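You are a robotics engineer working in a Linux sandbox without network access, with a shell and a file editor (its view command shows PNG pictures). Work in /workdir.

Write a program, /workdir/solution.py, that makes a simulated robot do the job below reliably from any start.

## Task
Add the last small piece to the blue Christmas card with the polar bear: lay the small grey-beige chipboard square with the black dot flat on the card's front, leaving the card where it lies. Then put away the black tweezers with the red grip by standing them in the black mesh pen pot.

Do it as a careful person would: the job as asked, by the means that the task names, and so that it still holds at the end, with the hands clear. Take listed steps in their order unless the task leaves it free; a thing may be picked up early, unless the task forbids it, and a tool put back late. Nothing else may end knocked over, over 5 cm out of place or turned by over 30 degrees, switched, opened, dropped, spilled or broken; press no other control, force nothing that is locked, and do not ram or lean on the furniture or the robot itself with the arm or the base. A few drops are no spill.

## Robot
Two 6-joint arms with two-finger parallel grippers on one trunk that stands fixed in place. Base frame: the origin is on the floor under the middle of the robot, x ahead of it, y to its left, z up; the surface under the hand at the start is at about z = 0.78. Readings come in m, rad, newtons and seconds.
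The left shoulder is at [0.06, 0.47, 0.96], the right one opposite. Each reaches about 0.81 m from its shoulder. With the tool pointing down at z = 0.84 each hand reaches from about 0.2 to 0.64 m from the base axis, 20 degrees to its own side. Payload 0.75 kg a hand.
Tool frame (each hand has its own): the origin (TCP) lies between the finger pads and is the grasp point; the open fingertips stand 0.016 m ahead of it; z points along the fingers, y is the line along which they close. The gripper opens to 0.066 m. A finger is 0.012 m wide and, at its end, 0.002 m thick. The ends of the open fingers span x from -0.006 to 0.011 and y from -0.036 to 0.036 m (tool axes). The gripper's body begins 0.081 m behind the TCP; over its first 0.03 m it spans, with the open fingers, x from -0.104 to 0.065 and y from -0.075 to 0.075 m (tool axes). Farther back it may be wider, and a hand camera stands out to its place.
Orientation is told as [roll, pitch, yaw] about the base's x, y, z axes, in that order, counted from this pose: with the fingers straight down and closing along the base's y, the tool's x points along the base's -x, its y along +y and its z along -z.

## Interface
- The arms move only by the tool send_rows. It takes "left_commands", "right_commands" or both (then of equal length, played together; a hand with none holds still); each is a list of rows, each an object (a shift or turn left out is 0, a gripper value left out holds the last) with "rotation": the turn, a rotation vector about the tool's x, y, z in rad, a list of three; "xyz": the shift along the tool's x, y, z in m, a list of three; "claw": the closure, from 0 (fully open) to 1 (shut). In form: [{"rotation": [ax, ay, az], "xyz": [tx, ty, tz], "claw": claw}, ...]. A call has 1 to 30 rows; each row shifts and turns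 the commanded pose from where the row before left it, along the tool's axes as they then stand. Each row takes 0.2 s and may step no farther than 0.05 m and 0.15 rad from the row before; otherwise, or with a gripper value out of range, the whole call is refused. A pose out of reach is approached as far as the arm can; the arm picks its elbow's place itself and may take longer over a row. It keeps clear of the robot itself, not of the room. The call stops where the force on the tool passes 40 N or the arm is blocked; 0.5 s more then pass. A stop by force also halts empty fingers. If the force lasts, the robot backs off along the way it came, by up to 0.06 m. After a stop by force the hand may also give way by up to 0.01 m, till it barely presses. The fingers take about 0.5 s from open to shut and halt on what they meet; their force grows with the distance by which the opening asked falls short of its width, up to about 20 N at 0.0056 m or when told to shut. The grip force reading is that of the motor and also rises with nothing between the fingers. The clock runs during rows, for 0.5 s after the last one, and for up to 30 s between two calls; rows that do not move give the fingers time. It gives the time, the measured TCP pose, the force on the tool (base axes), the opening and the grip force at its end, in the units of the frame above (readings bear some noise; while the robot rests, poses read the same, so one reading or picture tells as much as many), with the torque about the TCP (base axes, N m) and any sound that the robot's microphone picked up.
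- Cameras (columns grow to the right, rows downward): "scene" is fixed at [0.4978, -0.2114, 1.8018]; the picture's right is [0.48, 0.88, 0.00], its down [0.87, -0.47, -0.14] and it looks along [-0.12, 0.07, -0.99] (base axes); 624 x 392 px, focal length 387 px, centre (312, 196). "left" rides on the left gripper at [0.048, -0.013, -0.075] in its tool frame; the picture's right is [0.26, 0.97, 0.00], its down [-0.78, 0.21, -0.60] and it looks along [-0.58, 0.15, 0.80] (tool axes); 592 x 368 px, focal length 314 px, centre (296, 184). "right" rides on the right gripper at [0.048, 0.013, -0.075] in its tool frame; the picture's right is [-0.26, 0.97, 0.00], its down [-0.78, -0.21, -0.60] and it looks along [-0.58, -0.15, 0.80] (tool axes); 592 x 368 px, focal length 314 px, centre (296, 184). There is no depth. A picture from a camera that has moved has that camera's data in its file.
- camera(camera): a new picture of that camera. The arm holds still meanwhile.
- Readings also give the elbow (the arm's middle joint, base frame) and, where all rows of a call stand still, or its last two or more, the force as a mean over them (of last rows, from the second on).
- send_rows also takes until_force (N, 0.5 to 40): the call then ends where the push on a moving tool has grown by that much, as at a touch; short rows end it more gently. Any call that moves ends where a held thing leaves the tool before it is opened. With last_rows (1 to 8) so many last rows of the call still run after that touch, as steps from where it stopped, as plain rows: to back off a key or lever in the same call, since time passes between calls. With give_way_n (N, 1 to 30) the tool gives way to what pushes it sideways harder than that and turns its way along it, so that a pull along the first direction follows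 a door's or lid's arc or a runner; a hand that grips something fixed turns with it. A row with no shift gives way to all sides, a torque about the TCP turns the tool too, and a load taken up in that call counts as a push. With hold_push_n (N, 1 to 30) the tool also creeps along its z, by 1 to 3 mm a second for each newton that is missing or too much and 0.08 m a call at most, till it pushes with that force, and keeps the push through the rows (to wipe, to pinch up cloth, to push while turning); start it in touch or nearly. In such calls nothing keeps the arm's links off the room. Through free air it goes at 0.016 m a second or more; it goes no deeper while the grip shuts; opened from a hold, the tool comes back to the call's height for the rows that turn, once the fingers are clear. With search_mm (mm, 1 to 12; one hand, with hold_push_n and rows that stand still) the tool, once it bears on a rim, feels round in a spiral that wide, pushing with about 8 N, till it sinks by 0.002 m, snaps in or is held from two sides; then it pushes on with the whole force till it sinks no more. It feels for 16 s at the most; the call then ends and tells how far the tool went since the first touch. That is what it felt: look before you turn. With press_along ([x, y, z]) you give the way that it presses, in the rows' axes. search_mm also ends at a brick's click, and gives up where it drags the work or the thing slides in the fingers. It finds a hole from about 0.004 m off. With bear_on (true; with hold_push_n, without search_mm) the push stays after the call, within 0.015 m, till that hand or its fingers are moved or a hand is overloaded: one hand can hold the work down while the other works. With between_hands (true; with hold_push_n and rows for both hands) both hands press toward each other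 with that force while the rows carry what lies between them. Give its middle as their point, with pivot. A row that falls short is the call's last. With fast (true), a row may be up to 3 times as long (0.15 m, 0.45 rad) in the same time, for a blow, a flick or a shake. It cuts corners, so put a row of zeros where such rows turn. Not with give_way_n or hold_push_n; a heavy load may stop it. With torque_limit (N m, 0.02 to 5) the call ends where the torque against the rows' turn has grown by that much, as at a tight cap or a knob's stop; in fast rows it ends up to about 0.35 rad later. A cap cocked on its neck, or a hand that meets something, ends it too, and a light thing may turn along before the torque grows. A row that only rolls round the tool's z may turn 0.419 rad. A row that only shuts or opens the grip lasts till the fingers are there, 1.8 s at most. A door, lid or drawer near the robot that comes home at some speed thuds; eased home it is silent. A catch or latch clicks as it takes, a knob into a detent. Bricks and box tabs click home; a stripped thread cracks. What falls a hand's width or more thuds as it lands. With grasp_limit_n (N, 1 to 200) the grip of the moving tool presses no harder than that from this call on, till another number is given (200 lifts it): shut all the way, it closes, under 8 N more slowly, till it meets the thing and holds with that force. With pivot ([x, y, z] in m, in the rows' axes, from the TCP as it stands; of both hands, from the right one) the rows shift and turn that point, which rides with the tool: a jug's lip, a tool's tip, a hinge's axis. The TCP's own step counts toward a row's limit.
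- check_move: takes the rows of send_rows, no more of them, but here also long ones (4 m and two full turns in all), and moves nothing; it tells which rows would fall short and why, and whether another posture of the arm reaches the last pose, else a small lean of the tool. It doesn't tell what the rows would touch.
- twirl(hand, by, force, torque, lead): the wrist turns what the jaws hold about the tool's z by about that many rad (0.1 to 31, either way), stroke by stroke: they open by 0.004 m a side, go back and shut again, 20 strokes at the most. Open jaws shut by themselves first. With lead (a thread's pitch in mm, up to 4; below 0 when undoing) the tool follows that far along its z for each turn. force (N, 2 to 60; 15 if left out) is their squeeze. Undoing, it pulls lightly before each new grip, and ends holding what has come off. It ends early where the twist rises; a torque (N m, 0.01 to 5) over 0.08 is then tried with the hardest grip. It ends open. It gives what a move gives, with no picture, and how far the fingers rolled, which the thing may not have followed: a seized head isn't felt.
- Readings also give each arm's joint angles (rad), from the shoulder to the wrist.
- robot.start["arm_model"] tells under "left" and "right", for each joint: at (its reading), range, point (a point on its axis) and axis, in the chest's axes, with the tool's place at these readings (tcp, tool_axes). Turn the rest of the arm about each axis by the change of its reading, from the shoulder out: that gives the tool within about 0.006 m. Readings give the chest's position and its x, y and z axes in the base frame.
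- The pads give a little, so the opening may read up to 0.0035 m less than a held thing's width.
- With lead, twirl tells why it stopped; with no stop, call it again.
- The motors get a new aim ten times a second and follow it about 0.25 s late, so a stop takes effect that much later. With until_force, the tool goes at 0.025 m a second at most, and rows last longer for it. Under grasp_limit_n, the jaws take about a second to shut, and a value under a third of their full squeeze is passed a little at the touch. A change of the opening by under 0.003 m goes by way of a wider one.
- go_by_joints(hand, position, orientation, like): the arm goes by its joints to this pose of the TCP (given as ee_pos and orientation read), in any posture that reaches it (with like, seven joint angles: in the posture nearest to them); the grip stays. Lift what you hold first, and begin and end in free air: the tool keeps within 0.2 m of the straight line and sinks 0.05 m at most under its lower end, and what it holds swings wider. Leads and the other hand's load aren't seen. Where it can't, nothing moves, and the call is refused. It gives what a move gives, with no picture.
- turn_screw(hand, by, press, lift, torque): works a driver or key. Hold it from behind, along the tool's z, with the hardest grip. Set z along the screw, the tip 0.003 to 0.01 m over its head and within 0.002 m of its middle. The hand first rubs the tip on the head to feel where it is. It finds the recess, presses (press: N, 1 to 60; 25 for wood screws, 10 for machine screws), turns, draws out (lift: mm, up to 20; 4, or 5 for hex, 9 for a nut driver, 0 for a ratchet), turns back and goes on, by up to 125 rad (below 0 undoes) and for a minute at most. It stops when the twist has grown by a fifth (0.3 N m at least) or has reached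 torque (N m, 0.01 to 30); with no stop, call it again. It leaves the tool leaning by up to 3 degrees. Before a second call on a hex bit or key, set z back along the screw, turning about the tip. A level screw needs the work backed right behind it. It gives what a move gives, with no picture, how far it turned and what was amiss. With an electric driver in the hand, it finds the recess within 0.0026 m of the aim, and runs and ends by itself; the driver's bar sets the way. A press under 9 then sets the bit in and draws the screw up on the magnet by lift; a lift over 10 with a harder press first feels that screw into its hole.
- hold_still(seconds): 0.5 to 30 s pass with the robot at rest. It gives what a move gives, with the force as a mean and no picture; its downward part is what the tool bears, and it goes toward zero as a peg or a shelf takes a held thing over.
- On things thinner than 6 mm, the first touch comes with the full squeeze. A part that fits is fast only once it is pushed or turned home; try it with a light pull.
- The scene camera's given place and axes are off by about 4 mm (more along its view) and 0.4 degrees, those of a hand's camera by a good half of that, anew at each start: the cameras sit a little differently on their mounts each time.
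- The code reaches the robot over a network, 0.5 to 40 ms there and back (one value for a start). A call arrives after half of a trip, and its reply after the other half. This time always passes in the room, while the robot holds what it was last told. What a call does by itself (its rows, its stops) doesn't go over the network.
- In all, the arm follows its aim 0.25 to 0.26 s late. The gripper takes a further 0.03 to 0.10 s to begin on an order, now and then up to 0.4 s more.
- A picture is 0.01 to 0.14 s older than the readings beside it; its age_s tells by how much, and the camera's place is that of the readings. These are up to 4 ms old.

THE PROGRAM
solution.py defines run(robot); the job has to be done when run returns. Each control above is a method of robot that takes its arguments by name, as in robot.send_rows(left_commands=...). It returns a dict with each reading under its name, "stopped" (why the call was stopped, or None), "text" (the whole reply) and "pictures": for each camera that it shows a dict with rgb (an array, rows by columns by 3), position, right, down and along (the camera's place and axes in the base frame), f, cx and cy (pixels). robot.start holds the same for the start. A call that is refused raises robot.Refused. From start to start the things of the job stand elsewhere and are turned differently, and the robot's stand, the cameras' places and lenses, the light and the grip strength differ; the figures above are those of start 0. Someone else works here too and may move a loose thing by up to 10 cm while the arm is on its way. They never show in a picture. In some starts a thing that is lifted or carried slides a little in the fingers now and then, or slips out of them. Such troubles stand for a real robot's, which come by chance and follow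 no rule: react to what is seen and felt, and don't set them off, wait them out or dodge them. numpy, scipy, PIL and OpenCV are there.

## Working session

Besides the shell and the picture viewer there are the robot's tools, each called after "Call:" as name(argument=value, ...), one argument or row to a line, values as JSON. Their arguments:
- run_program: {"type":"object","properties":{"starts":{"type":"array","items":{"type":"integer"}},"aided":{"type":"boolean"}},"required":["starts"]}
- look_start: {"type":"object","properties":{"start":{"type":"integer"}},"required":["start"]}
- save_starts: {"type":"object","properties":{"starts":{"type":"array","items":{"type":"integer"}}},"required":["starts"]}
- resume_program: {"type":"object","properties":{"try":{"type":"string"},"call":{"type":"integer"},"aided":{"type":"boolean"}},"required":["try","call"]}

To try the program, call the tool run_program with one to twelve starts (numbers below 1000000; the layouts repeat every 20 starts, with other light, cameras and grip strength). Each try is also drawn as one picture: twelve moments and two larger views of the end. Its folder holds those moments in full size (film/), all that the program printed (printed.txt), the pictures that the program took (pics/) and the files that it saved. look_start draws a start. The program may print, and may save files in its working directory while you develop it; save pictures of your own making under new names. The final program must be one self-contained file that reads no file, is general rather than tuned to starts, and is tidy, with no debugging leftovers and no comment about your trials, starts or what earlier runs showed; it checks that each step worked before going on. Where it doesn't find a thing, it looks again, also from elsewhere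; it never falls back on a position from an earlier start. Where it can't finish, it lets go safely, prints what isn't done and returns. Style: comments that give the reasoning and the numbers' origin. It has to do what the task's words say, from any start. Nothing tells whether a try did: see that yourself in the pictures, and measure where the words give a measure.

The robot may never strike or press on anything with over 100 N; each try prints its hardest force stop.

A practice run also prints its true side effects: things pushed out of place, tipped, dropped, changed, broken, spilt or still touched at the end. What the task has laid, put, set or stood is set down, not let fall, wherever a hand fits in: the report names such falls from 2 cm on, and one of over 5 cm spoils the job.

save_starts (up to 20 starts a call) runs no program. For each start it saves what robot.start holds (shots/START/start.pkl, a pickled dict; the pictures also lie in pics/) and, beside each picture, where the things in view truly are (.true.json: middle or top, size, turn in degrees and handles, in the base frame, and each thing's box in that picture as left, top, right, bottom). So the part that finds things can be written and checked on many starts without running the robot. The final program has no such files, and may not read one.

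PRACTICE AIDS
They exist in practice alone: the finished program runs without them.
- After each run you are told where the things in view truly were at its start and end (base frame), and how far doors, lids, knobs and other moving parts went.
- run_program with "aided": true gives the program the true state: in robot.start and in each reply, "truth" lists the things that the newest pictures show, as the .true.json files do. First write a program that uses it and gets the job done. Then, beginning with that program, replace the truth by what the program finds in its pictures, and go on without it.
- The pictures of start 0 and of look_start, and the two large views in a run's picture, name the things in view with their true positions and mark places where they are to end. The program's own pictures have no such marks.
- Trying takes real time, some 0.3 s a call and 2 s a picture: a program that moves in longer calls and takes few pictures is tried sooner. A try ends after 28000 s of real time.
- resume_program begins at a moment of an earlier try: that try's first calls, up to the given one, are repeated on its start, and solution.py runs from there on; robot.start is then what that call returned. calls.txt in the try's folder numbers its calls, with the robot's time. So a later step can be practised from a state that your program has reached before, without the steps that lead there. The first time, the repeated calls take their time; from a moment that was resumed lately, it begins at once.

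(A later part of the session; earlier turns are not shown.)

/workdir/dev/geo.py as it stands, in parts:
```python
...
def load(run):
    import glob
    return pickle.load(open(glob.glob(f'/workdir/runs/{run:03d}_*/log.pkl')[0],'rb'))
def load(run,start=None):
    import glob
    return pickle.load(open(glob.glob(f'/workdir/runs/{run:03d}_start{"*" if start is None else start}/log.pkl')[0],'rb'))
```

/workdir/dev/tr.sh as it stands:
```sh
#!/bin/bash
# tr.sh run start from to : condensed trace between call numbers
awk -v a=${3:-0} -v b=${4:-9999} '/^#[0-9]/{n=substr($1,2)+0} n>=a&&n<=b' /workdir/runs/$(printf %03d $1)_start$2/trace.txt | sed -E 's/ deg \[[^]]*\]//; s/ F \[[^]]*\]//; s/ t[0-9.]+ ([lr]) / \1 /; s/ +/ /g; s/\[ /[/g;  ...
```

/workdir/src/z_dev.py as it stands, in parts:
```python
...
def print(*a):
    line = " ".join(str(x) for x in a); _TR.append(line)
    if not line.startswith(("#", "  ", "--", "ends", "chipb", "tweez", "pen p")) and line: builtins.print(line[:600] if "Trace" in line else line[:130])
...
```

```bash
cd /workdir; cat src/b_see.py; cat src/z_dev.py src/z_res.py; cat build.sh; diff src_bak5/d_job.py src/d_job.py | head -150
```

```text
# ---------------------------------------------------------------- pictures

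LIGHT, RED, YELLOW = range(3)


def tones_of(rgb):
    """Log brightness, red over green and green over blue: light and colour cast only shift them."""
    red, green, blue = np.moveaxis(np.log(np.asarray(rgb, np.float32) + 4), -1, 0)
    return np.dstack([(red + green + blue) / 3, red - green, green - blue])


def sample(image, pixels):
    """The image's values at these (column, row) places; NaN outside it."""
    places = np.clip(pixels, -9, 9999).astype(np.float32).reshape(-1, pixels.shape[-2], 2)
    values = cv2.remap(image, places, None, cv2.INTER_LINEAR, borderValue=(np.nan,) * 3)
    return values.reshape(pixels.shape[:-1] + image.shape[2:])


def capped(values, cap):
    """Evidence from -1 to 1; what is hidden counts neither for nor against."""
    return np.nan_to_num(np.clip(values / cap, -1, 1))


class View:
    """A picture with its camera. Tones are told relative to the table's wood; hidden is NaN.

    On that scale the mat is about (0.1, -0.10, -0.23), the card (0.1, -0.28, -0.23), the red
    pad (-1.0, 0.85, -0.17), and black things are below -0.8 in light.
    """

    def __init__(self, picture, wood=0.0):
        self.tones = tones_of(picture["rgb"]) - np.float32(wood)
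        self.position = np.array(picture["position"], float)
        axes = np.column_stack([picture["right"], picture["down"], picture["along"]])
        self.axes = Rotation.from_matrix(axes).as_matrix()
        self.focal = picture["f"]
        self.centre = np.array([picture["cx"], picture["cy"]]) - 0.5

    def project(self, points):
        local = (points - self.position) @ self.axes
        return self.centre + self.focal * local[..., :2] / np.maximum(local[..., 2:], 1e-4)

    def rays(self, pixels):
        return (pixels - self.centre) / self.focal @ self.axes[:, :2].T + self.axes[:, 2]

    def on_level(self, pixels, z):
        rays = self.rays(pixels)
        return self.position + rays * (z - self.position[2]) / rays[..., 2:]

    def at(self, points):
        return sample(self.tones, self.project(points))

    def plan(self, z, step, middle=WORK_MIDDLE, half=WORK_HALF):
        """A level grid of points and their tones: the picture as if seen from straight above."""
        xs, ys = (m + np.arange(-h, h, step) for m, h in zip(middle, np.broadcast_to(half, 2)))
        points = np.stack(np.meshgrid(xs, ys, z, indexing="ij"), -1)[:, :, 0]
        return points, self.at(points)

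    def hide(self, points):
        """Blank out what lies behind the solid with these corners, with 2 pixels to spare."""
        hull = cv2.convexHull(np.int32(np.round(self.project(points))))
        hidden = cv2.fillConvexPoly(np.zeros(self.tones.shape[:2], np.uint8), hull, 1)
        self.tones[cv2.dilate(hidden, np.ones((5, 5))) > 0] = np.nan

    def moved(self, pivot, turn, shift):
        other = copy.copy(self)
        other.axes = turn @ self.axes
        other.position = pivot + turn @ (self.position - pivot) + shift
        return other


def wood_tone(picture):
    """The table's tone in this camera: the yellower of the bright pixels on the work area."""
    tones = View(picture).plan(TABLE_Z, 0.005)[1].reshape(-1, 3)
    tones = tones[tones[:, LIGHT] > np.nanpercentile(tones[:, LIGHT], 90) - 0.6]
    return np.median(tones[tones[:, YELLOW] > np.percentile(tones[:, YELLOW], 92) - 0.1], axis=0)


def is_wood(tones):
    return (np.abs(tones) < [0.8, 0.1, 0.11]).all(-1)


def is_mat(tones):
    return (np.abs(tones - [0, -0.10, -0.23]) < [0.7, 0.08, 0.1]).all(-1)


def surface_under(view, place, radius):
    """The height of the table or of the mat, whichever shows more of round this place."""
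    tones = view.plan(TABLE_Z, 0.003, place, radius)[1]
    return MAT_Z if is_mat(tones).sum() > 2 * is_wood(tones).sum() else TABLE_Z


def set_on_surface(view, point, top, radius):
    """The foot of a thing whose top, this high above its surface, shows where the point does."""
    z = surface_under(view, point, radius)
    return view.on_level(view.project(point), z + top) - UP * top


def ring_steps(image, inner, outer, count):
    """Round each cell of a plan, by direction: how the value rises from one radius to the other."""
    def shifted(offset):
        matrix = np.float32([[1, 0, -offset[1]], [0, 1, -offset[0]]])
        return cv2.warpAffine(image, matrix, image.shape[::-1], borderValue=np.nan)
    return np.array([shifted(way * outer) - shifted(way * inner) for way in circle(count)])


def peak(score):
    return np.unravel_index(np.argmax(score), score.shape)


def fit_outline(image, outline, guess, spread):
    """Fit outline(parameters) = (pixels, pixels just outside them) to edges where the image rises.

    Gives the parameters and the share of the outline that lies within a pixel of such an edge.
    """
    found = guess = np.array(guess, float)
    for reach in (8, 4, 3):
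        pixels, outside = outline(found)
        normals = (outside - pixels) / np.linalg.norm(outside - pixels, axis=1, keepdims=True)
        steps = np.arange(-reach - 2, reach + 2.05, 0.1)
        profiles = sample(image, pixels[:, None] + normals[:, None] * steps[:, None])
        slopes = gaussian_filter1d(profiles, 8, axis=1, order=1, truncate=2.5)[:, 20:-20]
        slopes = np.nan_to_num(slopes)
        seen = slopes.max(1) > 0
        edges = pixels + normals * steps[20 + slopes.argmax(1), None]

        def misses(parameters):
            return ((outline(parameters)[0] - edges) * normals).sum(1)[seen]

        found = least_squares(lambda x: np.r_[misses(x), 0.5 * (x - guess) / spread], found,
                              loss="soft_l1", f_scale=0.5, x_scale=spread).x
    return found, np.sum(np.abs(misses(found)) < 1) / len(pixels)


# ---------------------------------------------------------------- finding the things

def find_square(view, before=None):
    """A black disc with light all round it, on a board that differs in hue from what it lies on.

    Nothing else looks like that, so where it was before plays no part.
    """
    step = 0.0015
    points, tones = view.plan(TABLE_Z + SQUARE_TOP, step)
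    # The dot is glossy: under a highlight it is hardly darker than the board, but still bluer.
    inner, outer = DOT_RADIUS - 0.0035, DOT_RADIUS + 0.0035
    rises = ring_steps(tones @ np.float32([1, 2, 2]), inner / step, outer / step, 12)
    score = np.sort(np.nan_to_num(rises), axis=0)[2]
    for _ in range(6):
        if score.max() < 0.55:
            break
        near = level_distance(points, points[peak(score)]) < 0.02
        dot = points[near & (score > 0.6 * score.max())].mean(0)
        score[near] = 0
        square = board_round(view, set_on_surface(view, dot, SQUARE_TOP, 0.05))
        if square:
            return square
    return None


def board_round(view, dot):
    """The square whose dot is here, or None if no such board shows round it."""
    top = UP * SQUARE_TOP
    ring = view.at(dot + top + circle(24) * (DOT_RADIUS + 0.003))
    if np.isnan(ring).mean() > 0.5:
        return None
    board = np.nanmedian(ring, axis=0)
    if not (abs(board[RED] + 0.02) < 0.1 and -0.25 < board[YELLOW] < -0.04):
        return None
    hues = cv2.GaussianBlur(view.tones - board, (3, 3), 0)[..., [RED, YELLOW]]
    unlike = np.minimum(np.linalg.norm(hues, axis=-1), 0.15)
    sides, normals = rectangle(SQUARE_HALF, 10)

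    def outline(x, margin=0.0):
        thing = Thing(dot + top + [x[0], x[1], 0], x[2])
        return [view.project(on_thing(thing, (sides - DOT_PLACE) * x[3] + normals * out))
                for out in (-margin, 0.002)]

    def contrast(yaw):
        inside, outside = outline([0, 0, yaw, 1], 0.002)
        return capped(sample(unlike, outside) - sample(unlike, inside), 0.1).mean()

    yaw = max(np.arange(0, 360, 4) * DEG, key=contrast)
    # The board's edges reach 0.34 or more, those round other black spots up to 0.25.
    if contrast(yaw) < 0.28:
        return None
    x, _ = fit_outline(unlike, outline, [0, 0, yaw, 1], np.array([0.001, 0.001, 0.05, 0.03]))
    return Thing(on_thing(Thing(dot + [x[0], x[1], 0], x[2]), -DOT_PLACE * x[3]), x[2])


def find_card(view, before=None):
    """A blue rectangle of the card's size; the frame round the bear tells its top from its foot.

    A quarter of it has to show, which rules out the other blue things on the table. Near where
    it was seen before, and turned much as it was, less will do. Such a view may hide whole sides,
    so the card stays where it was unless 2 cm of an edge speak for a shift (of up to 3 cm).
    """
    step = 0.002
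    middle, half, yaws, least = WORK_MIDDLE, WORK_HALF, np.arange(0, 360, 4) * DEG, 0.25
    if before:
        middle, half, yaws, least = before.place, 0.2, before.yaw + np.arange(-21, 22, 3) * DEG, 0.08
    points, tones = view.plan(TABLE_Z + CARD_TOP, step, middle, half)
    bright = tones[..., LIGHT] > -0.7
    blue = bright & (tones[..., RED] < -0.18)
    evidence = np.float32(blue - 1.0 * is_wood(tones) - 0.2 * is_mat(tones))
    deep = np.float32(capped(np.minimum(tones[..., RED] + 0.3, 0), -0.4) * blue)
    cells = np.mgrid[-45:46, -45:46].transpose(1, 2, 0) * step
    doubt = 0.02 * np.minimum(level_distance(points, before.place), 0.03) / step ** 2 if before else 0
    best, card = -np.inf, None
    for yaw in yaws:
        local = cells @ rotation(UP * yaw)[:2, :2]
        edge = (np.abs(local) - CARD_HALF).max(-1)
        frame = np.abs((np.abs(local - [STAMP_X, 0]) - STAMP_HALF).max(-1))
        score = cv2.filter2D(evidence, -1, np.float32(edge < 0), borderType=cv2.BORDER_CONSTANT)
        score += cv2.filter2D(deep, -1, np.float32(3 * (frame < 0.003) - (frame < 0.009))) - doubt
        if score.max() > best:
            best, card = score.max(), Thing(points[peak(score)], yaw)
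    if best * step ** 2 < least * 4 * CARD_HALF.prod():
        return None
    return Thing(set_on_surface(view, card.place, CARD_TOP, 0.1), card.yaw)


def find_pot(view):
    """A thin dark ring at the rim's height straight above a dark disc on the table."""
    step = 0.002
    points, low = view.plan(TABLE_Z + POT_FLOOR, step)
    high = view.plan(TABLE_Z + POT_HEIGHT - 0.001, step)[1]
    rim = ring_steps(high[..., LIGHT], POT_RADIUS / step, POT_RADIUS / step + 3, 36)
    foot = ring_steps(low[..., LIGHT], POT_RADIUS / step - 4, POT_RADIUS / step + 3, 36)
    score = (2 * capped(rim, 0.9).mean(0) + capped(foot, 0.4).mean(0)) / 3
    if score.max() < 0.45:
        return None
    return Thing(points[peak(score)] - UP * POT_FLOOR, 0.0)


def find_rim(view, pot, reach):
    """The pot within this reach of where it was, by its rim alone, which is near the hand's camera.

    That makes the hand's tilt matter little, and the rim's size in the picture tells its height.
    The fingers and the tweezers hide up to two thirds of it. Other dark edges can pass for a
    quarter of a rim, so it takes more than that to believe that the pot has been moved.
    """
    step = 0.001
    best, found = 0.23, None
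    for rise in np.arange(-0.014, 0.015, 0.002):
        points, tones = view.plan(TABLE_Z + POT_HEIGHT + rise, step, pot.place, POT_RADIUS + reach)
        rim = ring_steps(tones[..., LIGHT], POT_RADIUS / step, POT_RADIUS / step + 2.5, 48)
        score = capped(rim, 0.9).mean(0) - 0.08 * (level_distance(points, pot.place) > 0.025)
        if score.max() > best:
            best, found = score.max(), Thing(points[peak(score)] - UP * POT_HEIGHT, 0.0)
    return found


def is_pad(tones):
    return (tones[..., RED] > 0.3) & (tones[..., YELLOW] < 0.02) & (tones[..., LIGHT] > -2.0)


def find_tweezers(view, before=None):
    """Lying tweezers: a red patch in the middle of a thin dark line.

    The place is that of the spot to grip. The yaw is toward the points, or the same way as before.
    """
    step = 0.001
    points, tones = view.plan(MAT_Z + PAD[2], step)
    red = is_pad(tones)
    # Lying on edge they show just a sliver of the pad on either side; these count as one patch.
    count, labels = cv2.connectedComponents(cv2.dilate(np.uint8(red), np.ones((11, 11))))
    yaws = np.arange(0, 360, 2) * DEG
    grid = (heading(yaws)[:, None, None] * np.linspace(0.02, 0.05, 11)[:, None, None]
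            + heading(yaws + np.pi / 2)[:, None, None] * np.arange(-16, 17)[:, None] * step)
    best, found = 0.35, None
    for label in range(1, count):
        patch = points[red & (labels == label)]
        if not 0.05 < len(patch) * step ** 2 / PAD_AREA < 2.5:
            continue
        pad = set_on_surface(view, patch.mean(0), PAD[2], 0.04)
        # By direction from the pad and offset to the side: is it darker there than 10 mm either way?
        light = np.exp(view.at(pad + UP * PAD[2] / 2 + grid)[..., LIGHT])
        ridge = np.fmin(light[..., :-20], light[..., 20:]) - light[..., 10:-10]
        dark, seen = capped(ridge, 0.35).sum(1), np.isfinite(ridge).sum(1)
        dark, seen = (half + np.roll(half, len(yaws) // 2, axis=0)[:, ::-1] for half in (dark, seen))
        score = gaussian_filter(dark / np.maximum(seen, 10), 1.5, mode=["wrap", "nearest"])
        if before and level_distance(pad, before.place) < 0.02:
            score += 0.25   # the fingers, as dark as the tweezers, may be right beside them by now
        if score.max() > best:
            best, turn = score.max(), peak(score)[0]
            ways = [turn, turn - len(yaws) // 2]
            # Less black shows toward the points than toward the handle.
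            way = min(ways, key=lambda i: abs(wrapped(yaws[i] - before.yaw)) if before
                      else np.sum(light[i, :, 8:-8] < 0.4))
            found = Thing(pad - PAD[0] * heading(yaws[way]), yaws[way])
    return found


def shows_in_pot(view, pot):
    """Whether the tweezers' pad shows halfway down inside the pot: 10 square mm of it at least."""
    points, tones = view.plan(pot.place[2] + POT_HEIGHT / 2, 0.001, pot.place, POT_RADIUS)
    return is_pad(tones)[level_distance(points, pot.place) < 0.03].sum() >= 10


# ---------------------------------------------------------------- the hand's true pose

def texture(view, place, step):
    """A plan of the fine grain of the surface round this place, and where it is bare."""
    points, tones = view.plan(place[2], step, place, 0.13)
    smooth = cv2.GaussianBlur(tones, (7, 7), 0)
    on_mat = place[2] > (TABLE_Z + MAT_Z) / 2
    bare = is_mat(smooth) if on_mat else is_wood(smooth)
    if on_mat and bare.any():
        # White things on the mat are yellower than it by 0.06 or more.
        bare &= smooth[..., YELLOW] < np.percentile(smooth[bare, YELLOW], 15) + 0.05
    bare = cv2.erode(np.float32(bare), np.ones((7, 7)))
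    light = np.nan_to_num(tones[..., LIGHT])
    shade = cv2.GaussianBlur(light * bare, (0, 0), 3) / (cv2.GaussianBlur(bare, (0, 0), 3) + 1e-6)
    return points, (cv2.GaussianBlur(light, (0, 0), 0.8) - shade) * bare, bare


def match_texture(first, second, place, reach):
    """Pixels in two views that show the same patch, each pair with a weight by direction.
< truncated lines 319-329 >
...e, len(points) - wide, 12):
            if not usable[i, j]:
                continue
            score = cv2.matchTemplate(grain_b[i - wide:i + wide + 1, j - wide:j + wide + 1],
                                      grain_a[i - half:i + half + 1, j - half:j + half + 1],
                                      cv2.TM_CCOEFF_NORMED)
            u, v = peak(score)
            if score[u, v] < 0.5 or min(u, v) == 0 or max(u, v) == 2 * reach:
                continue
            # A paraboloid through the peak and its neighbours gives the fraction of a cell.
            s = score[u - 1:u + 2, v - 1:v + 2].astype(float)
            mixed = (s[0, 2] + s[2, 0] - s[0, 0] - s[2, 2]) / 4
            bend = [[2 * s[1, 1] - s[0, 1] - s[2, 1], mixed], [mixed, 2 * s[1, 1] - s[1, 0] - s[1, 2]]]
            sharpness, ways = np.linalg.eigh(bend)
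            if sharpness[0] < 1e-4:
                continue
            fraction = np.linalg.solve(bend, [s[2, 1] - s[0, 1], s[1, 2] - s[1, 0]]) / 2
            if np.abs(fraction).max() < 1.5:
                shift = np.r_[(fraction + [u, v] - reach) * step, 0]
                pairs.append((first.project(points[i, j]), second.project(points[i, j] + shift),
                              (ways * np.sqrt(sharpness / sharpness[1])).T))
    if len(pairs) < 25:
        raise Setback("too little of the table's texture shows to level the hand")
    return map(np.array, zip(*pairs))


def level_error(views, pivots, places):
    """The turn and rise of the hand that make two views agree, which show one thing at these places."""
    # Unknowns and their likely sizes: the turn (the 2 to 6 degrees given), the rise, and the
    # far smaller turn and shift by which the error changes from one view to the other.
    spread = np.r_[[4 * DEG] * 3, 0.005, [0.25 * DEG] * 3, [0.0006] * 3]

    def corrected(x):
        return (views[0].moved(pivots[0], rotation(x[:3] + x[4:7]), UP * x[3] + x[7:]),
                views[1].moved(pivots[1], rotation(x[:3]), UP * x[3]))

    def misses(x, z, pixels_a, pixels_b, weights):
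        a, b = corrected(x)
        return np.einsum("nij,nj->ni", weights, (a.on_level(pixels_a, z) - b.on_level(pixels_b, z))[:, :2])

    def fitted(x, matches, trust):
        return least_squares(lambda x: np.r_[(misses(x, *matches) * trust).ravel(), x / spread], x,
                             x_scale=spread).x

    # The thing gives a first fit, close enough not to mistake a line of the mat's grid for the next.
    pixels = [view.project(place[None]) for view, place in zip(views, places)]
    x = fitted(np.zeros(10), (places[1][2], *pixels, np.eye(2)[None]), 1 / 0.0007)
    place = np.r_[places[1][:2], surface_under(views[0], places[0], 0.12)]
    for reach, tolerances in ((7, (2e-3, 1e-3, 4e-4)), (5, (4e-4, 2e-4)), (4, (2e-4, 1e-4))):
        matches = place[2], *match_texture(*corrected(x), place, reach)
        # Narrowing the tolerance sheds false matches and things that stand above the surface.
        for tolerance in tolerances:
            squares = (misses(x, *matches) ** 2).sum(1, keepdims=True)
            x = fitted(x, matches, tolerance / (tolerance ** 2 + squares))
    # By chance, at most one match in seven would come within 0.3 mm in a search of 2 mm.
    if np.mean(squares < 0.0003 ** 2) < 0.25:
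        raise Setback("two pictures of the table do not agree")
    return rotation(x[:3]), x[3]



# ================================================================ DEV ONLY
import pickle, time as _time, traceback
np.set_printoptions(suppress=True, linewidth=200, precision=4)
LOG = []
import builtins
_TR = []
def print(*a):
    line = " ".join(str(x) for x in a); _TR.append(line)
    if not line.startswith(("#", "  ", "--", "ends", "chipb", "tweez", "pen p")) and line: builtins.print(line[:600] if "Trace" in line else line[:130])
def _truth(r):
    o = []
    for t in r.get("truth", []):
        if t["name"] in ("chipboard square", "tweezers", "pen pot", "card front"):
            k = (tuple(t["centre"]), t.get("yaw"), t.get("tilt"), t.get("now"))
            if _truth.last.get(t["name"]) != k:
                o.append(f"{t['name'][:8]}{list(k[0])} y{k[1]} t{k[2]}" + (f" now{k[3]}" if k[3] else ""))
            _truth.last[t["name"]] = k
    return " ".join(o)
_truth.last = {}
class _Spy:
    def __init__(s, robot):
        s.r = robot; s.start = robot.start; s.Refused = robot.Refused; s.n = 0
        LOG.append(dict(tag="start", r=robot.start)); s.last = robot.start
    def __getattr__(s, name):
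        def call(**kw):
            r = getattr(s.r, name)(**kw); s.n += 1
            if name != "camera": s.last = r
            LOG.append(dict(tag="pic" if name == "camera" else name, r=r, kw=kw, cam=kw.get("camera"), last=s.last, n=s.n))
            return r
        return call
def _wrap(name):
    f = getattr(Arm, name)
    def g(self, *a, **k):
        n0 = self.robot.n; res = "!"
        try:
            res = f(self, *a, **k); return res
        finally:
            p, R = self.pose; o = ""
            if name in ("move", "touch_down"):
                o = f"to {np.round(a[0], 4)} err {((p - a[0]) * 1e3).round(1)} deg {(rotation_vector(R @ a[1].T) / DEG).round(1)} F {self.reply[self.side + '_ft_force']}"
            if name == "level": o = f"twist {(rotation_vector(self.twist) / DEG).round(1)} rise {self.rise * 1e3:.1f}"
            if name == "look":
                LOG[-1].update(twist=self.twist, rise=self.rise, mount=self.mount)
            print(f"#{self.robot.n}({self.robot.n - n0}) t{self.reply['time_s']} {self.side[0]} {name} {o} w{self.opening * 1e3:.1f}/{self.reply[self.side + '_grasp_force']}",
                  "!" if isinstance(res, str) else "", _truth(LOG[-1]["r"]))
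    setattr(Arm, name, g)
for _n in ("move", "touch_down", "grip", "level", "look", "set_opening"): _wrap(_n)
def _wrapf(name):
    f = globals()[name]
    def g(*a, **k):
        r = f(*a, **k)
        print("   ", name, None if r is None else f"{(r.place * 1e3).round(1)} y{r.yaw / DEG:.1f}" if isinstance(r, Thing) else r)
        return r
    globals()[name] = g
for _n in ("find_square", "find_card", "find_pot", "find_rim", "find_tweezers", "shows_in_pot"): _wrapf(_n)
SQUARE = SQUARE._replace(finder=find_square); TWEEZERS = TWEEZERS._replace(finder=find_tweezers)
def trace(arm, tag):
    print("--", tag); arm.look()
_run = run
def run(robot):
    print(_truth(robot.start))
    spy = _Spy(robot)
    try: _run(spy); spy.camera(camera="scene"); print("# end", _truth(LOG[-1]["r"]))
    except Exception: print("Trace", traceback.format_exc()[-550:])
    finally: pickle.dump(LOG, open("log.pkl", "wb")); open("trace.txt", "w").write("\n".join(_TR) + "\n")
def _run(robot):
    now = robot.start
    LOG[0]["r"] = robot.start = pickle.load(open("/workdir/runs/RUNDIR/log.pkl", "rb"))[0]["r"]
    job = Job(robot)
    for arm in job.arms:
        arm.reply = now; arm.command = arm.joints + arm.model.lag(arm.joints)[0]; arm.adrift = True
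    job.attempt(job.stow_tweezers)
    job.tidy_up()
#!/bin/bash
# ./build.sh dev  -> with tracing;  ./build.sh -> final
cd /workdir; cat src/a_head.py src/b_see.py src/c_arm.py src/d_job.py > solution.py
[ "$1" = dev ] && cat src/z_dev.py >> solution.py
python3 -c "import solution"; wc -l solution.py
5,8c5,8
< # How a thing is taken: with what opening and squeeze, and the widths that tell that it is held.
< # The views are where the hand looks from, from the grasp pose in tool axes: far enough apart to
< # level it by.
< Grasp = namedtuple("Grasp", "name finder opening forces widths views")
---
> # How a thing is taken: with what opening, how far above the surface, with what squeezes one after
> # the other (N), and the widths that tell that it is held. The views are where the hand looks from,
> # from the grasp pose in tool axes: far enough apart to level it by.
> Grasp = namedtuple("Grasp", "name finder opening height forces widths views")
10c10
< SQUARE = Grasp("the square", find_square, 0.05, [10], (0.029, 0.04),
---
> SQUARE = Grasp("the square", find_square, 0.05, 0.0, [10], (0.029, 0.04),
13,14c13,14
< # and the hand keeps farther back while they are still wide open.
< TWEEZERS = Grasp("the tweezers", find_tweezers, 0.025, [4, 16], (0.004, 0.02),
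---
> # pass over bits of paper as they shut, slowly at first, and keep farther back while wide open.
> TWEEZERS = Grasp("the tweezers", find_tweezers, 0.025, 0.0007, [4, 8], (0.004, 0.02),
42c42
<     back = np.linspace(0, 0.1, 21)[:, None]
---
>     back = np.linspace(0, 0.1, 26)[:, None]
60c60,61
<     The last 2 cm of reach (the elbow under 0.72) cost much, since the readings err by half of that.
---
>     The last 2 cm of reach (the elbow under 0.72) and the last 7 degrees of the wrist's bend cost
>     much, since the errors of the readings may use them up.
68c69,70
<     return stretch + 0.15 * abs(joints[3]) + 0.1 * joints[5] ** 2
---
>     cramp = 8 * max(7 * DEG - np.abs(arm.model.limits[WRIST] - joints[WRIST]).min(), 0)
>     return stretch + cramp + 0.15 * abs(joints[3]) + 0.1 * joints[5] ** 2
112c114
<     """The arm, the way and the hand's axes for taking the tweezers; the ways are given best first.
---
>     """The arm, the way round and the hand's axes for taking the tweezers; rather the first way.
120,121c122,123
<     angles = np.array(list(product([42, 34, 26], range(-16, 17, 4), range(-44, 45, 4)))) * DEG
<     for arm, (rank, way), (pitch, roll, skew) in product(arms, enumerate(ways), angles):
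---
>     angles = np.array(list(product(range(42, 9, -8), range(-16, 17, 4), range(-44, 45, 4)))) * DEG
>     for arm, way, (pitch, roll, skew) in product(arms, ways, angles):
124c126
<         cost += rank ** 2 + 5 * level_distance(pot.place, arm.shoulder)
---
>         cost += (way is not ways[0]) + 5 * level_distance(pot.place, arm.shoulder)
158c160
<     spots = np.mgrid[-0.02:0.021:0.001, 0:1, 0.005:0.022:0.002].reshape(3, -1).T + UP * POT_FLOOR
---
>     spots = np.mgrid[-0.02:0.021:0.001, 0:1, 0.005:0.042:0.002].reshape(3, -1).T + UP * POT_FLOOR
160c162
<                  key=lambda offset: min(clearance(parts + offset, pot), 0.004) - 0.05 * offset[2])
---
>                  key=lambda offset: min(clearance(parts + offset, pot), 0.004) - 0.02 * offset[2])
175a178,239
> # ---------------------------------------------------------------- taking hold
> 
> def found_again(grasp, view, thing, within):
>     seen = grasp.finder(view, thing)
>     if seen is None or level_distance(seen.place, thing.place) > within:
>         raise Setback(f"the hand does not see {grasp.name} at the same place as before")
>     return seen
> 
> 
> def close_in(arm, grasp, thing, axes):
>     """Come up to a thing, and level the hand by two views on the way. Gives the thing's place then."""
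>     far, near = grasp.views @ axes.T
>     arm.move(backed_off(touching(thing.place, axes) + far, axes), axes, within=0.02)
>     arm.move(touching(thing.place, axes, grasp.opening) + far, axes)
>     first = arm.look()
>     # In these slanting views a tilt of 6 degrees shifts a thing by 4 cm.
>     thing = found_again(grasp, first, thing, 0.06)
>     arm.move(touching(thing.place, axes, grasp.opening) + near, axes)
>     second = arm.look()
>     second = arm.level(first, second, (thing.place, found_again(grasp, second, thing, 0.02).place))
>     return found_again(grasp, second, thing, 0.06)
> 
> 
> def straddle(arm, grasp, thing, axes):
>     """Stand the fingertips on the surface either side of a thing. Gives the thing's place then."""
>     def stand():
>         return touching(thing.place + along * heading(hand_yaw(axes)), axes, opening)
> 
>     def in_place(lengthwise, crosswise):
>         miss = (arm.pose[0] - stand()) @ rotation(UP * hand_yaw(axes))
>         return abs(miss[0]) < lengthwise and abs(miss[1]) < crosswise
> 
>     # Set askew, a fingertip (2 cm long at the thing's top) needs more room.
>     opening = grasp.opening + 0.02 * abs(np.tan(wrapped(hand_yaw(axes) - thing.yaw, 90 * DEG)))
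>     along, other_spots, seen_rise = 0.0, [0.009, -0.009], arm.rise
>     arm.set_opening(opening)
>     for _ in range(4):
>         for _ in range(3):
>             arm.move(stand() + UP * 0.013, axes, speed=0.08, within=0.002)
>             thing = found_again(grasp, arm.look(), thing, 0.022)
>             if in_place(0.003, 0.0015):
>                 break
>         felt_rise = arm.rise - arm.touch_down(stand(), axes, 0.003)
>         if felt_rise < seen_rise - 0.005 and other_spots:
>             # The pictures give the height to 2 mm, so a finger has met something that lies alongside.
>             along, opening = other_spots.pop(0), opening - 0.0031
>             arm.set_opening(opening)
>             continue
>         # The touch tells the hand's height better than the pictures did, and so the thing's place.
>         arm.rise = felt_rise
>         with suppress(Setback):
>             thing = found_again(grasp, arm.look(), thing, 0.022)
>         if in_place(0.0065, 0.0035):
>             break
>     return thing
> 
> 
> def check_held(arm, grasp):
>     if not grasp.widths[0] < arm.opening < grasp.widths[1]:
>         raise Setback(f"the fingers are {arm.opening * 1000:.0f} mm apart and do not hold {grasp.name}")
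> 
> 
218,236c282,283
<         """Close in on a thing by the hand's camera, stand the fingers beside it, and grip it."""
<         def look_from(offset, **options):
<             arm.move(touching(thing.place, axes, opening) + offset, axes, **options)
<             return arm.look()
< 
<         def found_again(view, within):
<             seen = grasp.finder(view, thing)
<             if seen is None or level_distance(seen.place, thing.place) > within:
<                 raise Setback(f"the hand does not see {grasp.name} at the same place as before")
<             return seen
< 
<         axes, opening = axes_for(thing), grasp.opening
<         far, near = grasp.views @ axes.T
<         arm.move(backed_off(touching(thing.place, axes) + far, axes), axes, within=0.02)
<         first = look_from(far)
<         thing = found_again(first, 0.05)
<         second = look_from(near)
<         second = arm.level(first, second, (thing.place, found_again(second, 0.02).place))
<         thing = found_again(second, 0.05)
---
>         """Grip a thing that the fixed camera has found. Gives where it lies between the fingers."""
>         thing = close_in(arm, grasp, thing, axes_for(thing))
238,251c285,286
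<         # Set askew, a fingertip (2 cm long at the thing's top) needs more room.
<         opening += 0.02 * abs(np.tan(wrapped(hand_yaw(axes) - thing.yaw, 90 * DEG)))
<         arm.set_opening(opening)
<         for _ in range(3):
<             for _ in range(3):
<                 thing = found_again(look_from(UP * 0.012, speed=0.08, within=0.002), 0.022)
<                 if level_distance(arm.pose[0], touching(thing.place, axes)) < 0.002:
```

```bash
cd /workdir; ls runs | tail -12; cat dev/t2.sh; cat runs/026*/trace.txt | cut -c1-210 | head -70
```

```text
020_start105
020_start107
021_start100
021_start104
021_start105
021_start107
022_start105
023_start105
024_start105
025_start104
026_start105
027_start105
#!/bin/bash
/workdir/dev/tr.sh "$@" | grep -v "find_pot\|find_card\|find_sq\|shows" | awk '/ look |^#[0-9]+\(1\) . open /&&!/tweez|chipb|pen p/{printf "%s ", $1; next} {print}' | sed 's/(1)//g; s/find_tweezers/ft/; s/ 786. \]/]/'
chipboar[0.411, -0.054, 0.785] y104.0 t0 tweezers[0.654, -0.213, 0.795] y-99.0 t178 pen pot[0.441, -0.239, 0.829] y-70.0 t0
    find_pot [ 446. -244.  780.] y0.0
    shows_in_pot False
    find_square [414.8 -57.8 786. ] y103.9
    find_card [410. -70. 780.] y284.0
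    find_tweezers [ 657.9 -225.   786. ] y84.0
#2(1) t130.2 r move to [ 0.6085 -0.3906  0.93  ] err [-1.7 -3.   1.1] deg [-0.4 -0.1 -0.5] F [-14.0, 0.9, 1.6] w66.0/0.0  card fro[0.403, -0.064, 0.782] yNone tNone
#3(1) t131.7 r move to [ 0.6249 -0.3424  0.8764] err [-1.1 -0.1 -0.8] deg [ 0.1 -0.1  0.1] F [-19.4, -1.1, 2.4] w66.0/0.1  
#4(1) t131.7 r look  w66.0/0.1  
    find_tweezers [ 659.2 -200.2  786. ] y84.0
#5(1) t133.3 r move to [ 0.6387 -0.271   0.8458] err [-0.  -0.3 -0.2] deg [ 0.1 -0.3  0.2] F [-19.7, -3.7, 4.1] w66.0/0.0  
#6(1) t133.3 r look  w66.0/0.0  
    find_tweezers [ 658.7 -210.2  786. ] y84.0
#6(0) t133.3 r level twist [-2.4  0.9 -1.3] rise -0.5 w66.0/0.0  
    find_tweezers [ 657.1 -218.9  786. ] y84.0
#7(1) t138.0 r set_opening  w27.3/0.1  
#8(1) t139.9 r move to [ 0.654  -0.223   0.8203] err [-0.5  1.6  0.5] deg [-0.1  0.2 -0. ] F [-22.7, -6.0, 4.1] w27.0/0.1  
#9(1) t139.9 r look  w27.0/0.1  
    find_tweezers [ 659.3 -216.3  786. ] y86.0
#10(1) t142.2 r move to [ 0.6561 -0.2204  0.8203] err [ 1.  -0.4  1.5] deg [-0.  -0.6  0.1] F [5.7, 0.1, 5.6] w27.0/0.1  
#11(1) t142.2 r look  w27.0/0.1  
    find_tweezers [ 659.  -216.8  786. ] y86.0
#13(2) t147.1 r touch_down to [ 0.6558 -0.2209  0.8073] err [-0.1  7.2  4.9] deg [ 1.  -0.1 -0. ] F [-3.8, 1.0, 2.3] w27.0/0.1  
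#14(1) t147.1 r look  w27.0/0.1  
    find_tweezers [ 655.2 -226.7  786. ] y86.0
#15(1) t149.2 r move to [ 0.652  -0.2308  0.8203] err [-0.5  0.2 -0.7] deg [0.  0.1 0.1] F [25.0, 6.5, -9.3] w27.0/0.1  
#16(1) t149.2 r look  w27.0/0.1  
    find_tweezers [ 655.1 -226.4  786. ] y86.0
#18(2) t152.2 r touch_down to [ 0.6519 -0.2305  0.8073] err [ 3.9 -0.7  5.9] deg [ 0.6 -0.8 -0.5] F [9.6, 0.9, 1.7] w26.7/0.2  
#19(1) t153.6 r set_opening  w23.7/0.0  
#21(2) t156.1 r move to [ 0.6535 -0.2216  0.8201] err [ 0.7 -0.2  0.1] deg [-0.1  0.   0.1] F [-21.7, -3.3, 4.5] w23.7/0.0  
#22(1) t156.1 r look  w23.7/0.0  
    find_tweezers [ 655.6 -226.2  786. ] y88.0
#24(2) t159.3 r touch_down to [ 0.654  -0.2214  0.8071] err [-1.4  3.7  1.7] deg [ 0.9  0.3 -0.2] F [-3.5, -0.3, 2.2] w23.7/0.0  
#25(1) t160.2 r set_opening  w20.7/0.1  tweezers[0.652, -0.213, 0.795] y-99.0 t178
#27(2) t162.7 r move to [ 0.6509 -0.2391  0.8199] err [ 0.2 -0.6 -0.4] deg [-0.2 -0.1  0.1] F [0.0, 1.8, -8.4] w20.7/0.1  tweezers[0.647, -0.217, 0.795] y-98.0 t180
#28(1) t162.7 r look  w20.7/0.1  
    find_tweezers [ 649.9 -230.4  786. ] y86.0
#29(1) t164.1 r move to [ 0.6451 -0.2433  0.8199] err [-1.6  0.7 -0.8] deg [ 0.2  0.2 -0.1] F [25.8, 4.5, -7.8] w20.7/0.1  
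#30(1) t164.1 r look  w20.7/0.1  
    find_tweezers [ 648.  -230.8  786. ] y86.0
#33(3) t168.4 r touch_down to [ 0.6432 -0.2437  0.8069] err [-0.2  1.2 -2.4] deg [ 0.3  0.2 -0. ] F [-7.5, -1.6, 3.1] w20.7/0.0  tweezers[0.647, -0.214, 0.796] y-95.0 t167
#34(1) t168.4 r look  w20.7/0.0  
    find_tweezers [ 652.3 -218.5  786. ] y98.0
#37(1) t175.7 r set_opening  w18.9/3.6  tweezers[0.649, -0.208, 0.796] y-98.0 t165
#38(1) t176.6 r set_opening  w18.9/3.8  
#38(2) t176.6 r grip  w18.9/3.8  
#39(1) t177.5 r set_opening  w18.6/5.9  
#39(1) t177.5 r grip  w18.6/5.9  
#40(1) t178.9 r move to [ 0.6439 -0.2419  0.8267] err [-0.1 -0.1 -1.2] deg [-0.1  0.1  0.1] F [13.6, 3.0, -7.9] w18.6/6.3  tweezers[0.649, -0.208, 0.813] y-98.0 t164
#41(1) t182.8 r move to [ 0.6273 -0.3712  0.8577] err [ 1.1 -1.5  1.9] deg [-0.  -0.3  0.2] F [25.9, 2.9, -4.2] w18.6/6.1  tweezers[0.638, -0.354, 0.833] y-101.0 t135
#42(1) t189.0 r move to [ 0.4755 -0.271   0.9889] err [-0.9 -1.9  0.3] deg [-0.4  0.1 -0.2] F [23.6, 6.3, 2.7] w18.6/5.8  tweezers[0.472, -0.274, 0.95] y136.0 t115
#43(1) t189.0 r look  w18.6/5.8  
    find_rim [ 439. -240.  788.] y0.0
#44(1) t193.0 r move to [ 0.4388 -0.2373  0.9159] err [-0.1  0.5  1. ] deg [-0.3  0.1 -0.3] F [2.2, 0.7, 6.0] w18.6/6.2  tweezers[0.436, -0.238, 0.878] y136.0 t115
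#45(1) t193.0 r look  w18.6/6.2  
    find_rim [ 441. -239.  784.] y0.0
#46(1) t195.1 r move to [ 0.4352 -0.2306  0.8799] err [-0.5 -0.4  0.1] deg [0.  0.1 0.1] F [-0.1, -0.3, 6.0] w18.6/6.2  tweezers[0.431, -0.232, 0.84] y137.0 t113 pen pot[0.441, -0.238, 0.829] y-69.0 t0
#47(1) t196.2 r set_opening  w25.5/0.0  tweezers[0.436, -0.237, 0.83] y133.0 t82
#48(1) t199.6 r move to [ 0.4352 -0.2306  0.9929] err [-0.7 -2.3 -1.2] deg [ 0.   0.1 -0.3] F [1.1, -0.4, -8.2] w25.5/0.1  
#49(1) t200.7 r set_opening  w65.7/0.0  
#50(1) t202.2 r move to [ 0.4705 -0.266   0.9929] err [-0.4 -2.  -0.2] deg [-0.3  0.1 -0.3] F [-19.8, -5.6, -5.5] w65.7/0.1  
#51(1) t202.2 r look  w65.7/0.1  
    find_rim [ 438. -237.  786.] y0.0
    shows_in_pot True
#52(1) t207.3 r move to [ 0.25   -0.5199  1.1001] err [ 0.3 -2.6  0.3] deg [ 0.3  0.2 -0.2] F [9.8, -1.4, 5.5] w65.7/0.2  
# end 
```

```bash
cd /workdir; for r in runs/01[5-9]_* runs/02[01]_*; do [ -f $r/trace.txt ] && awk -v r=$r '/ level /{lv=1} /find_tweezers/{k="T"} /find_square/{k="S"} /touch_down/&&lv{match($0,/err \[[^]]*\]/); e=substr($0,RSTART+5,RLENGTH-6); n=split(e,a," "); print k, a[3], r; lv=0}' $r/trace.txt; done > /tmp/touch.txt; for k in S T; do echo $k $(grep "^$k" /tmp/touch.txt | awk '{print $2}' | sort -g | tr '\n' ' '); done; grep "^T" /tmp/touch.txt | sort -k2 -g | tail -8
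```

```text
S -3.1 -2.6 -2.5 -2.4 -2.4 -2.3 -2.1 -2.1 -1.8 -1.8 -1.8 -1.6 -1.5 -1.4 -1.3 -1.3 -1.1 -1.1 -1.1 -1. -0.9 -0.8 -0.8 -0.8 -0.8 -0.8 -0.8 -0.7 -0.6 -0.5 -0.5 -0.5 -0.5 -0.4 -0.3 -0.3 -0.2 0. 0. 1. 1.5 11.6 12. 12. 12.2 13.5
T -4.5 -2.3 -1.9 -1.8 -1.8 -1.8 -1.5 -1.1 -1.1 -1.1 -1.1 -1. -0.9 -0.9 -0.8 -0.7 -0.6 -0.5 -0.5 -0.4 -0.4 -0.4 -0.3 -0.3 -0.2 -0.2 -0.1 -0.1 -0.1 -0.1 0.2 0.2 0.2 0.3 0.3 0.5 0.6 0.6 0.6 0.7 0.9 0.9 1. 1.2 1.3 1.3 1.4 1.4 1.5 1.5 1.6 1.7 1.7 1.8 1.8 1.9 1.9 2. 2.1 2.3 2.4 2.5 2.6 2.6 2.8 5.4 5.8 6.1 7.6 8.9
T 2.6 runs/016_start60
T 2.6 runs/018_start89
T 2.8 runs/018_start83
T 5.4 runs/021_start107
T 5.8 runs/019_start105
T 6.1 runs/019_start101
T 7.6 runs/018_start87
T 8.9 runs/019_start105
```

```bash
cd /workdir; for r in runs/01[5-9]_* runs/02[01]_*; do [ -f $r/trace.txt ] && awk -v r=$r '/find_tweezers/{k="T"} /find_square/{k="S"} / grip /&&k=="T"{match($0,/ w[0-9.]*\/[0-9.]*/); printf "%s", substr($0,RSTART,RLENGTH)}' $r/trace.txt; done | tr ' ' '\n' | sed 's/w//; s/\/.*//' | sort -g | uniq -c | awk '{printf "%s:%s ", $2, $1}'; echo; cat runs/019_start105/printed.txt | head; ls runs/019_start105; python3 - <<'E'
import json,glob
f=glob.glob('/workdir/shots/*/pics/*scene*.true.json')[0]
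for t in json.load(open(f)) if isinstance(json.load(open(f)),list) else json.load(open(f)).get('things',[]):
    print({k:v for k,v in t.items() if k!='box'})
E
```

```text
:1 0.0:12 7.0:3 7.3:3 7.4:1 7.7:1 7.8:3 8.1:2 8.4:1 8.6:1 9.2:1 14.3:6 14.4:3 14.5:14 14.6:41 14.7:46 14.8:32 14.9:19 15.0:19 15.1:8 15.2:12 15.4:2 16.3:1 16.4:1 16.5:1 
Setback: stopped in row 12 (right hand): the held thing left the tool; the commanded pose is now the measured one
Setback: the fingers are 0 mm apart and do not hold the tweezers
Setback: the hand does not see the tweezers in the pot
calls.txt
film
film.png
log.pkl
pics
printed.txt
solution.py
trace.txt
{'name': 'chipboard square', 'centre': [0.383, 0.049, 0.781], 'size': [0.033, 0.036, 0.002], 'yaw': -1.0, 'tilt': 0, 'foot_top_z': [0.78, 0.782]}
{'name': 'tweezers', 'centre': [0.688, -0.189, 0.791], 'size': [0.12, 0.017, 0.009], 'yaw': -99.0, 'tilt': 2, 'foot_top_z': [0.786, 0.796]}
{'name': 'pen pot', 'centre': [0.321, -0.287, 0.829], 'size': [0.08, 0.08, 0.098], 'yaw': -111.0, 'tilt': 0, 'foot_top_z': [0.78, 0.878]}
{'name': 'card front', 'centre': [0.388, -0.069, 0.782], 'handles': [[0.378, 0.001, 0.781]], 'moves': 'turns', 'axis': [0.99, 0.14, 0.0], 'pivot': [0.398, -0.136, 0.78], 'now': -0.0, 'shut_open': [0.0, 172.0]}
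{'name': 'ribbon bow', 'centre': [0.419, -0.066, 0.786], 'moves': 'turns', 'axis': [-0.14, 0.99, 0.0], 'pivot': [0.429, -0.061, 0.785], 'now': -0.0, 'shut_open': [-4.0, 60.0]}
{'name': 'ribbon bow', 'centre': [0.446, -0.051, 0.783], 'moves': 'turns', 'axis': [0.14, -0.99, 0.0], 'pivot': [0.436, -0.06, 0.785], 'now': -4.5, 'shut_open': [-9.0, 60.0]}
{'name': 'wax pick', 'centre': [0.587, 0.013, 0.79], 'size': [0.008, 0.008, 0.133], 'yaw': 99.0, 'tilt': 90, 'foot_top_z': [0.785, 0.794]}
```

```bash
cd /workdir; grep "^S" /tmp/touch.txt | sort -k2 -g | tail -5; r=$(grep "^S" /tmp/touch.txt | sort -k2 -g | tail -1 | awk '{print $3}'); grep -n -B4 -A6 -m1 "touch_down" $r/trace.txt | cut -c1-200; for r in 021_start107 019_start101 018_start87; do echo == $r; grep -n "touch_down\| grip \|Setback" runs/$r/trace.txt | cut -c1-220; done
```

```text
S 11.6 runs/019_start106
S 12. runs/019_start106
S 12. runs/019_start106
S 12.2 runs/019_start106
S 13.5 runs/019_start106
16-#9(1) t21.8 l set_opening  w50.0/0.0  
17-#10(1) t23.9 l move to [0.377  0.2177 0.8109] err [-0.8 -0.5 -0. ] deg [-0.1  0.  -0.1] F [0.6, -2.5, 6.5] w50.0/0.1  
18-#11(1) t23.9 l look  w50.0/0.1  
19-    find_square [375.9 218.1 780. ] y234.5
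20:#11(0) t23.9 l touch_down to [0.3766 0.2176 0.7989] err [-0.4 -0.4 12. ] deg [-0.1  0.  -0.1] F [0.6, -2.5, 6.5] w50.0/0.1 ! 
21-Setback: the left hand cannot reach [0.377 0.218 0.795]
22-#12(1) t26.2 l move to [0.3409 0.2425 0.93  ] err [0.1 0.3 1.4] deg [0.1 0.1 0.2] F [1.3, -0.5, -9.8] w50.0/0.0  
23-#13(1) t30.2 l move to [0.25   0.5199 1.1   ] err [ 1.1  2.3 -2.4] deg [-0.3  0.   0. ] F [-6.5, -3.5, -9.0] w50.0/0.0  
24-#14(1) t31.3 l set_opening  w66.1/0.0  
25-    find_square [377.1 216.9 780. ] y235.6
26-    find_card [382.  -6. 780.] y120.0
== 021_start107
22:#16(2) t36.3 r touch_down to [ 0.6857 -0.1446  0.8083] err [3.2 1.8 5.4] deg [ 0.2 -0.6  0. ] F [-28.5, -10.1, 3.5] w27.9/0.1  
31:#27(2) t50.4 r touch_down to [ 0.6857 -0.1446  0.8083] err [2.6 0.4 1.6] deg [ 0.2 -0.7 -0.1] F [12.9, 4.5, 1.5] w27.9/0.1  tweezers[0.696, -0.142, 0.79] y-103.0 t0
40:#41(2) t63.1 r touch_down to [ 0.6857 -0.1446  0.8083] err [2.7 0.5 1.7] deg [ 0.4 -0.5 -0.2] F [-5.2, -2.4, 1.4] w28.2/0.4  tweezers[0.695, -0.142, 0.79] y-103.0 t0
49:#52(2) t76.9 r touch_down to [ 0.6857 -0.1446  0.8083] err [ 0.2 -0.3  1.6] deg [ 0.  -0.   0.2] F [-21.2, -8.0, 0.1] w27.7/0.0  tweezers[0.695, -0.141, 0.79] y-102.0 t0
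== 019_start101
20:#14(3) t28.6 l touch_down to [0.4045 0.1409 0.7977] err [-0.7 -0.2 -1.6] deg [-0.  -0.1 -0.5] F [-1.3, 1.9, 1.7] w49.9/0.1  
25:#17(2) t31.7 l grip  w35.3/8.1  
31:#24(3) t41.8 l touch_down to [0.3758 0.0005 0.8027] err [-0.4 -3.1 -1.3] deg [-0.2 -0.5 -0.1] F [1.4, 0.5, 1.3] w35.5/8.8  
63:#46(2) t81.0 r touch_down to [ 0.6879 -0.1858  0.8074] err [2.8 0.4 6.1] deg [ 0.4 -0.2 -0.2] F [-3.3, -0.4, 3.1] w28.1/0.1  
69:#54(4) t93.6 r touch_down to [ 0.6808 -0.1975  0.8074] err [ 1.5  1.  -2.9] deg [ 0.7 -0.6  0.2] F [5.6, 1.4, 1.7] w28.1/0.1  
78:#63(2) t105.1 r touch_down to [ 0.684  -0.1926  0.8074] err [1.1 0.2 0.7] deg [-0.  -0.2 -0. ] F [-17.3, -3.9, 1.6] w27.8/0.1  
83:#66(2) t107.8 r grip  w15.1/6.4  
85:#67(1) t108.7 r grip  w14.9/15.5  
== 018_start87
25:#22(2) t43.4 r touch_down to [ 0.6865 -0.1741  0.8074] err [3.6 2.5 7.6] deg [ 1.2 -0.7 -0.7] F [11.8, 2.8, 1.1] w27.9/0.1  tweezers[0.689, -0.138, 0.792] y-98.0 t7
37:#37(5) t68.3 r touch_down to [ 0.6776 -0.1983  0.8074] err [ 1.7 -0.6 -6.4] deg [ 0.4 -0.1 -0.4] F [12.4, 3.1, -0.6] w27.9/0.1  
42:#40(2) t71.5 r grip  w9.2/4.8  
45:#42(2) t73.3 r grip  w8.6/14.0  
49:#50(2) t87.8 r touch_down to [ 0.674  -0.1332  0.8059] err [ 0.9 -0.1  0.1] deg [ 0.4 -0.1 -0.4] F [22.2, 7.3, -1.3] w8.6/14.0  tweezers[0.688, -0.073, 0.791] y-97.0 t2
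77:#72(3) t129.6 l touch_down to [0.4066 0.1436 0.7994] err [ 0.1 -1.9 -2.4] deg [-0.1 -0.2 -0.3] F [-0.9, 1.0, 2.0] w50.2/1.0  
82:#75(2) t133.0 l grip  w32.3/8.2  
88:#82(3) t144.7 l touch_down to [ 0.4327 -0.0466  0.8044] err [ 0.5 -1.3 -2.2] deg [-0.2 -0.3 -0.1] F [-1.1, 2.6, 1.8] w32.3/8.4  chipboar[0.437, -0.046, 0.785] y-127.0 t0 card fro[0.414, -0.053, 0.782] yNone tNone
97:Setback: the square had left its place and is laid anew
124:#109(2) t194.0 r touch_down to [ 0.6876 -0.1061  0.8094] err [1.5 0.7 2.1] deg [ 0.1 -0.4  0. ] F [-22.3, -11.4, 1.3] w31.3/0.0  tweezers[0.691, -0.071, 0.79] y-94.0 t0
136:#122(2) t210.6 r touch_down to [ 0.6876 -0.113   0.8094] err [2.7 0.1 4.2] deg [ 0.3 -0.3  0.2] F [-27.4, -12.0, 4.5] w31.3/0.1  
145:#135(4) t229.7 r touch_down to [ 0.682  -0.1239  0.8094] err [ 0.8  1.9 -4.2] deg [ 0.4 -0.1 -0.2] F [3.5, 1.2, -1.0] w31.3/0.0  
150:#138(2) t233.5 r grip  w0.0/15.2  
152:#139(1) t234.4 r grip  w0.0/15.4  
153:Setback: the fingers are 0 mm apart and do not hold the tweezers
155:#140(1) t235.3 r grip  w0.0/15.0  
168:Setback: no hand can get at the tweezers
174:Setback: no hand can get at the tweezers
180:Setback: no hand can get at the tweezers
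186:Setback: no hand can get at the tweezers
192:Setback: no hand can get at the tweezers
198:Setback: no hand can get at the tweezers
```

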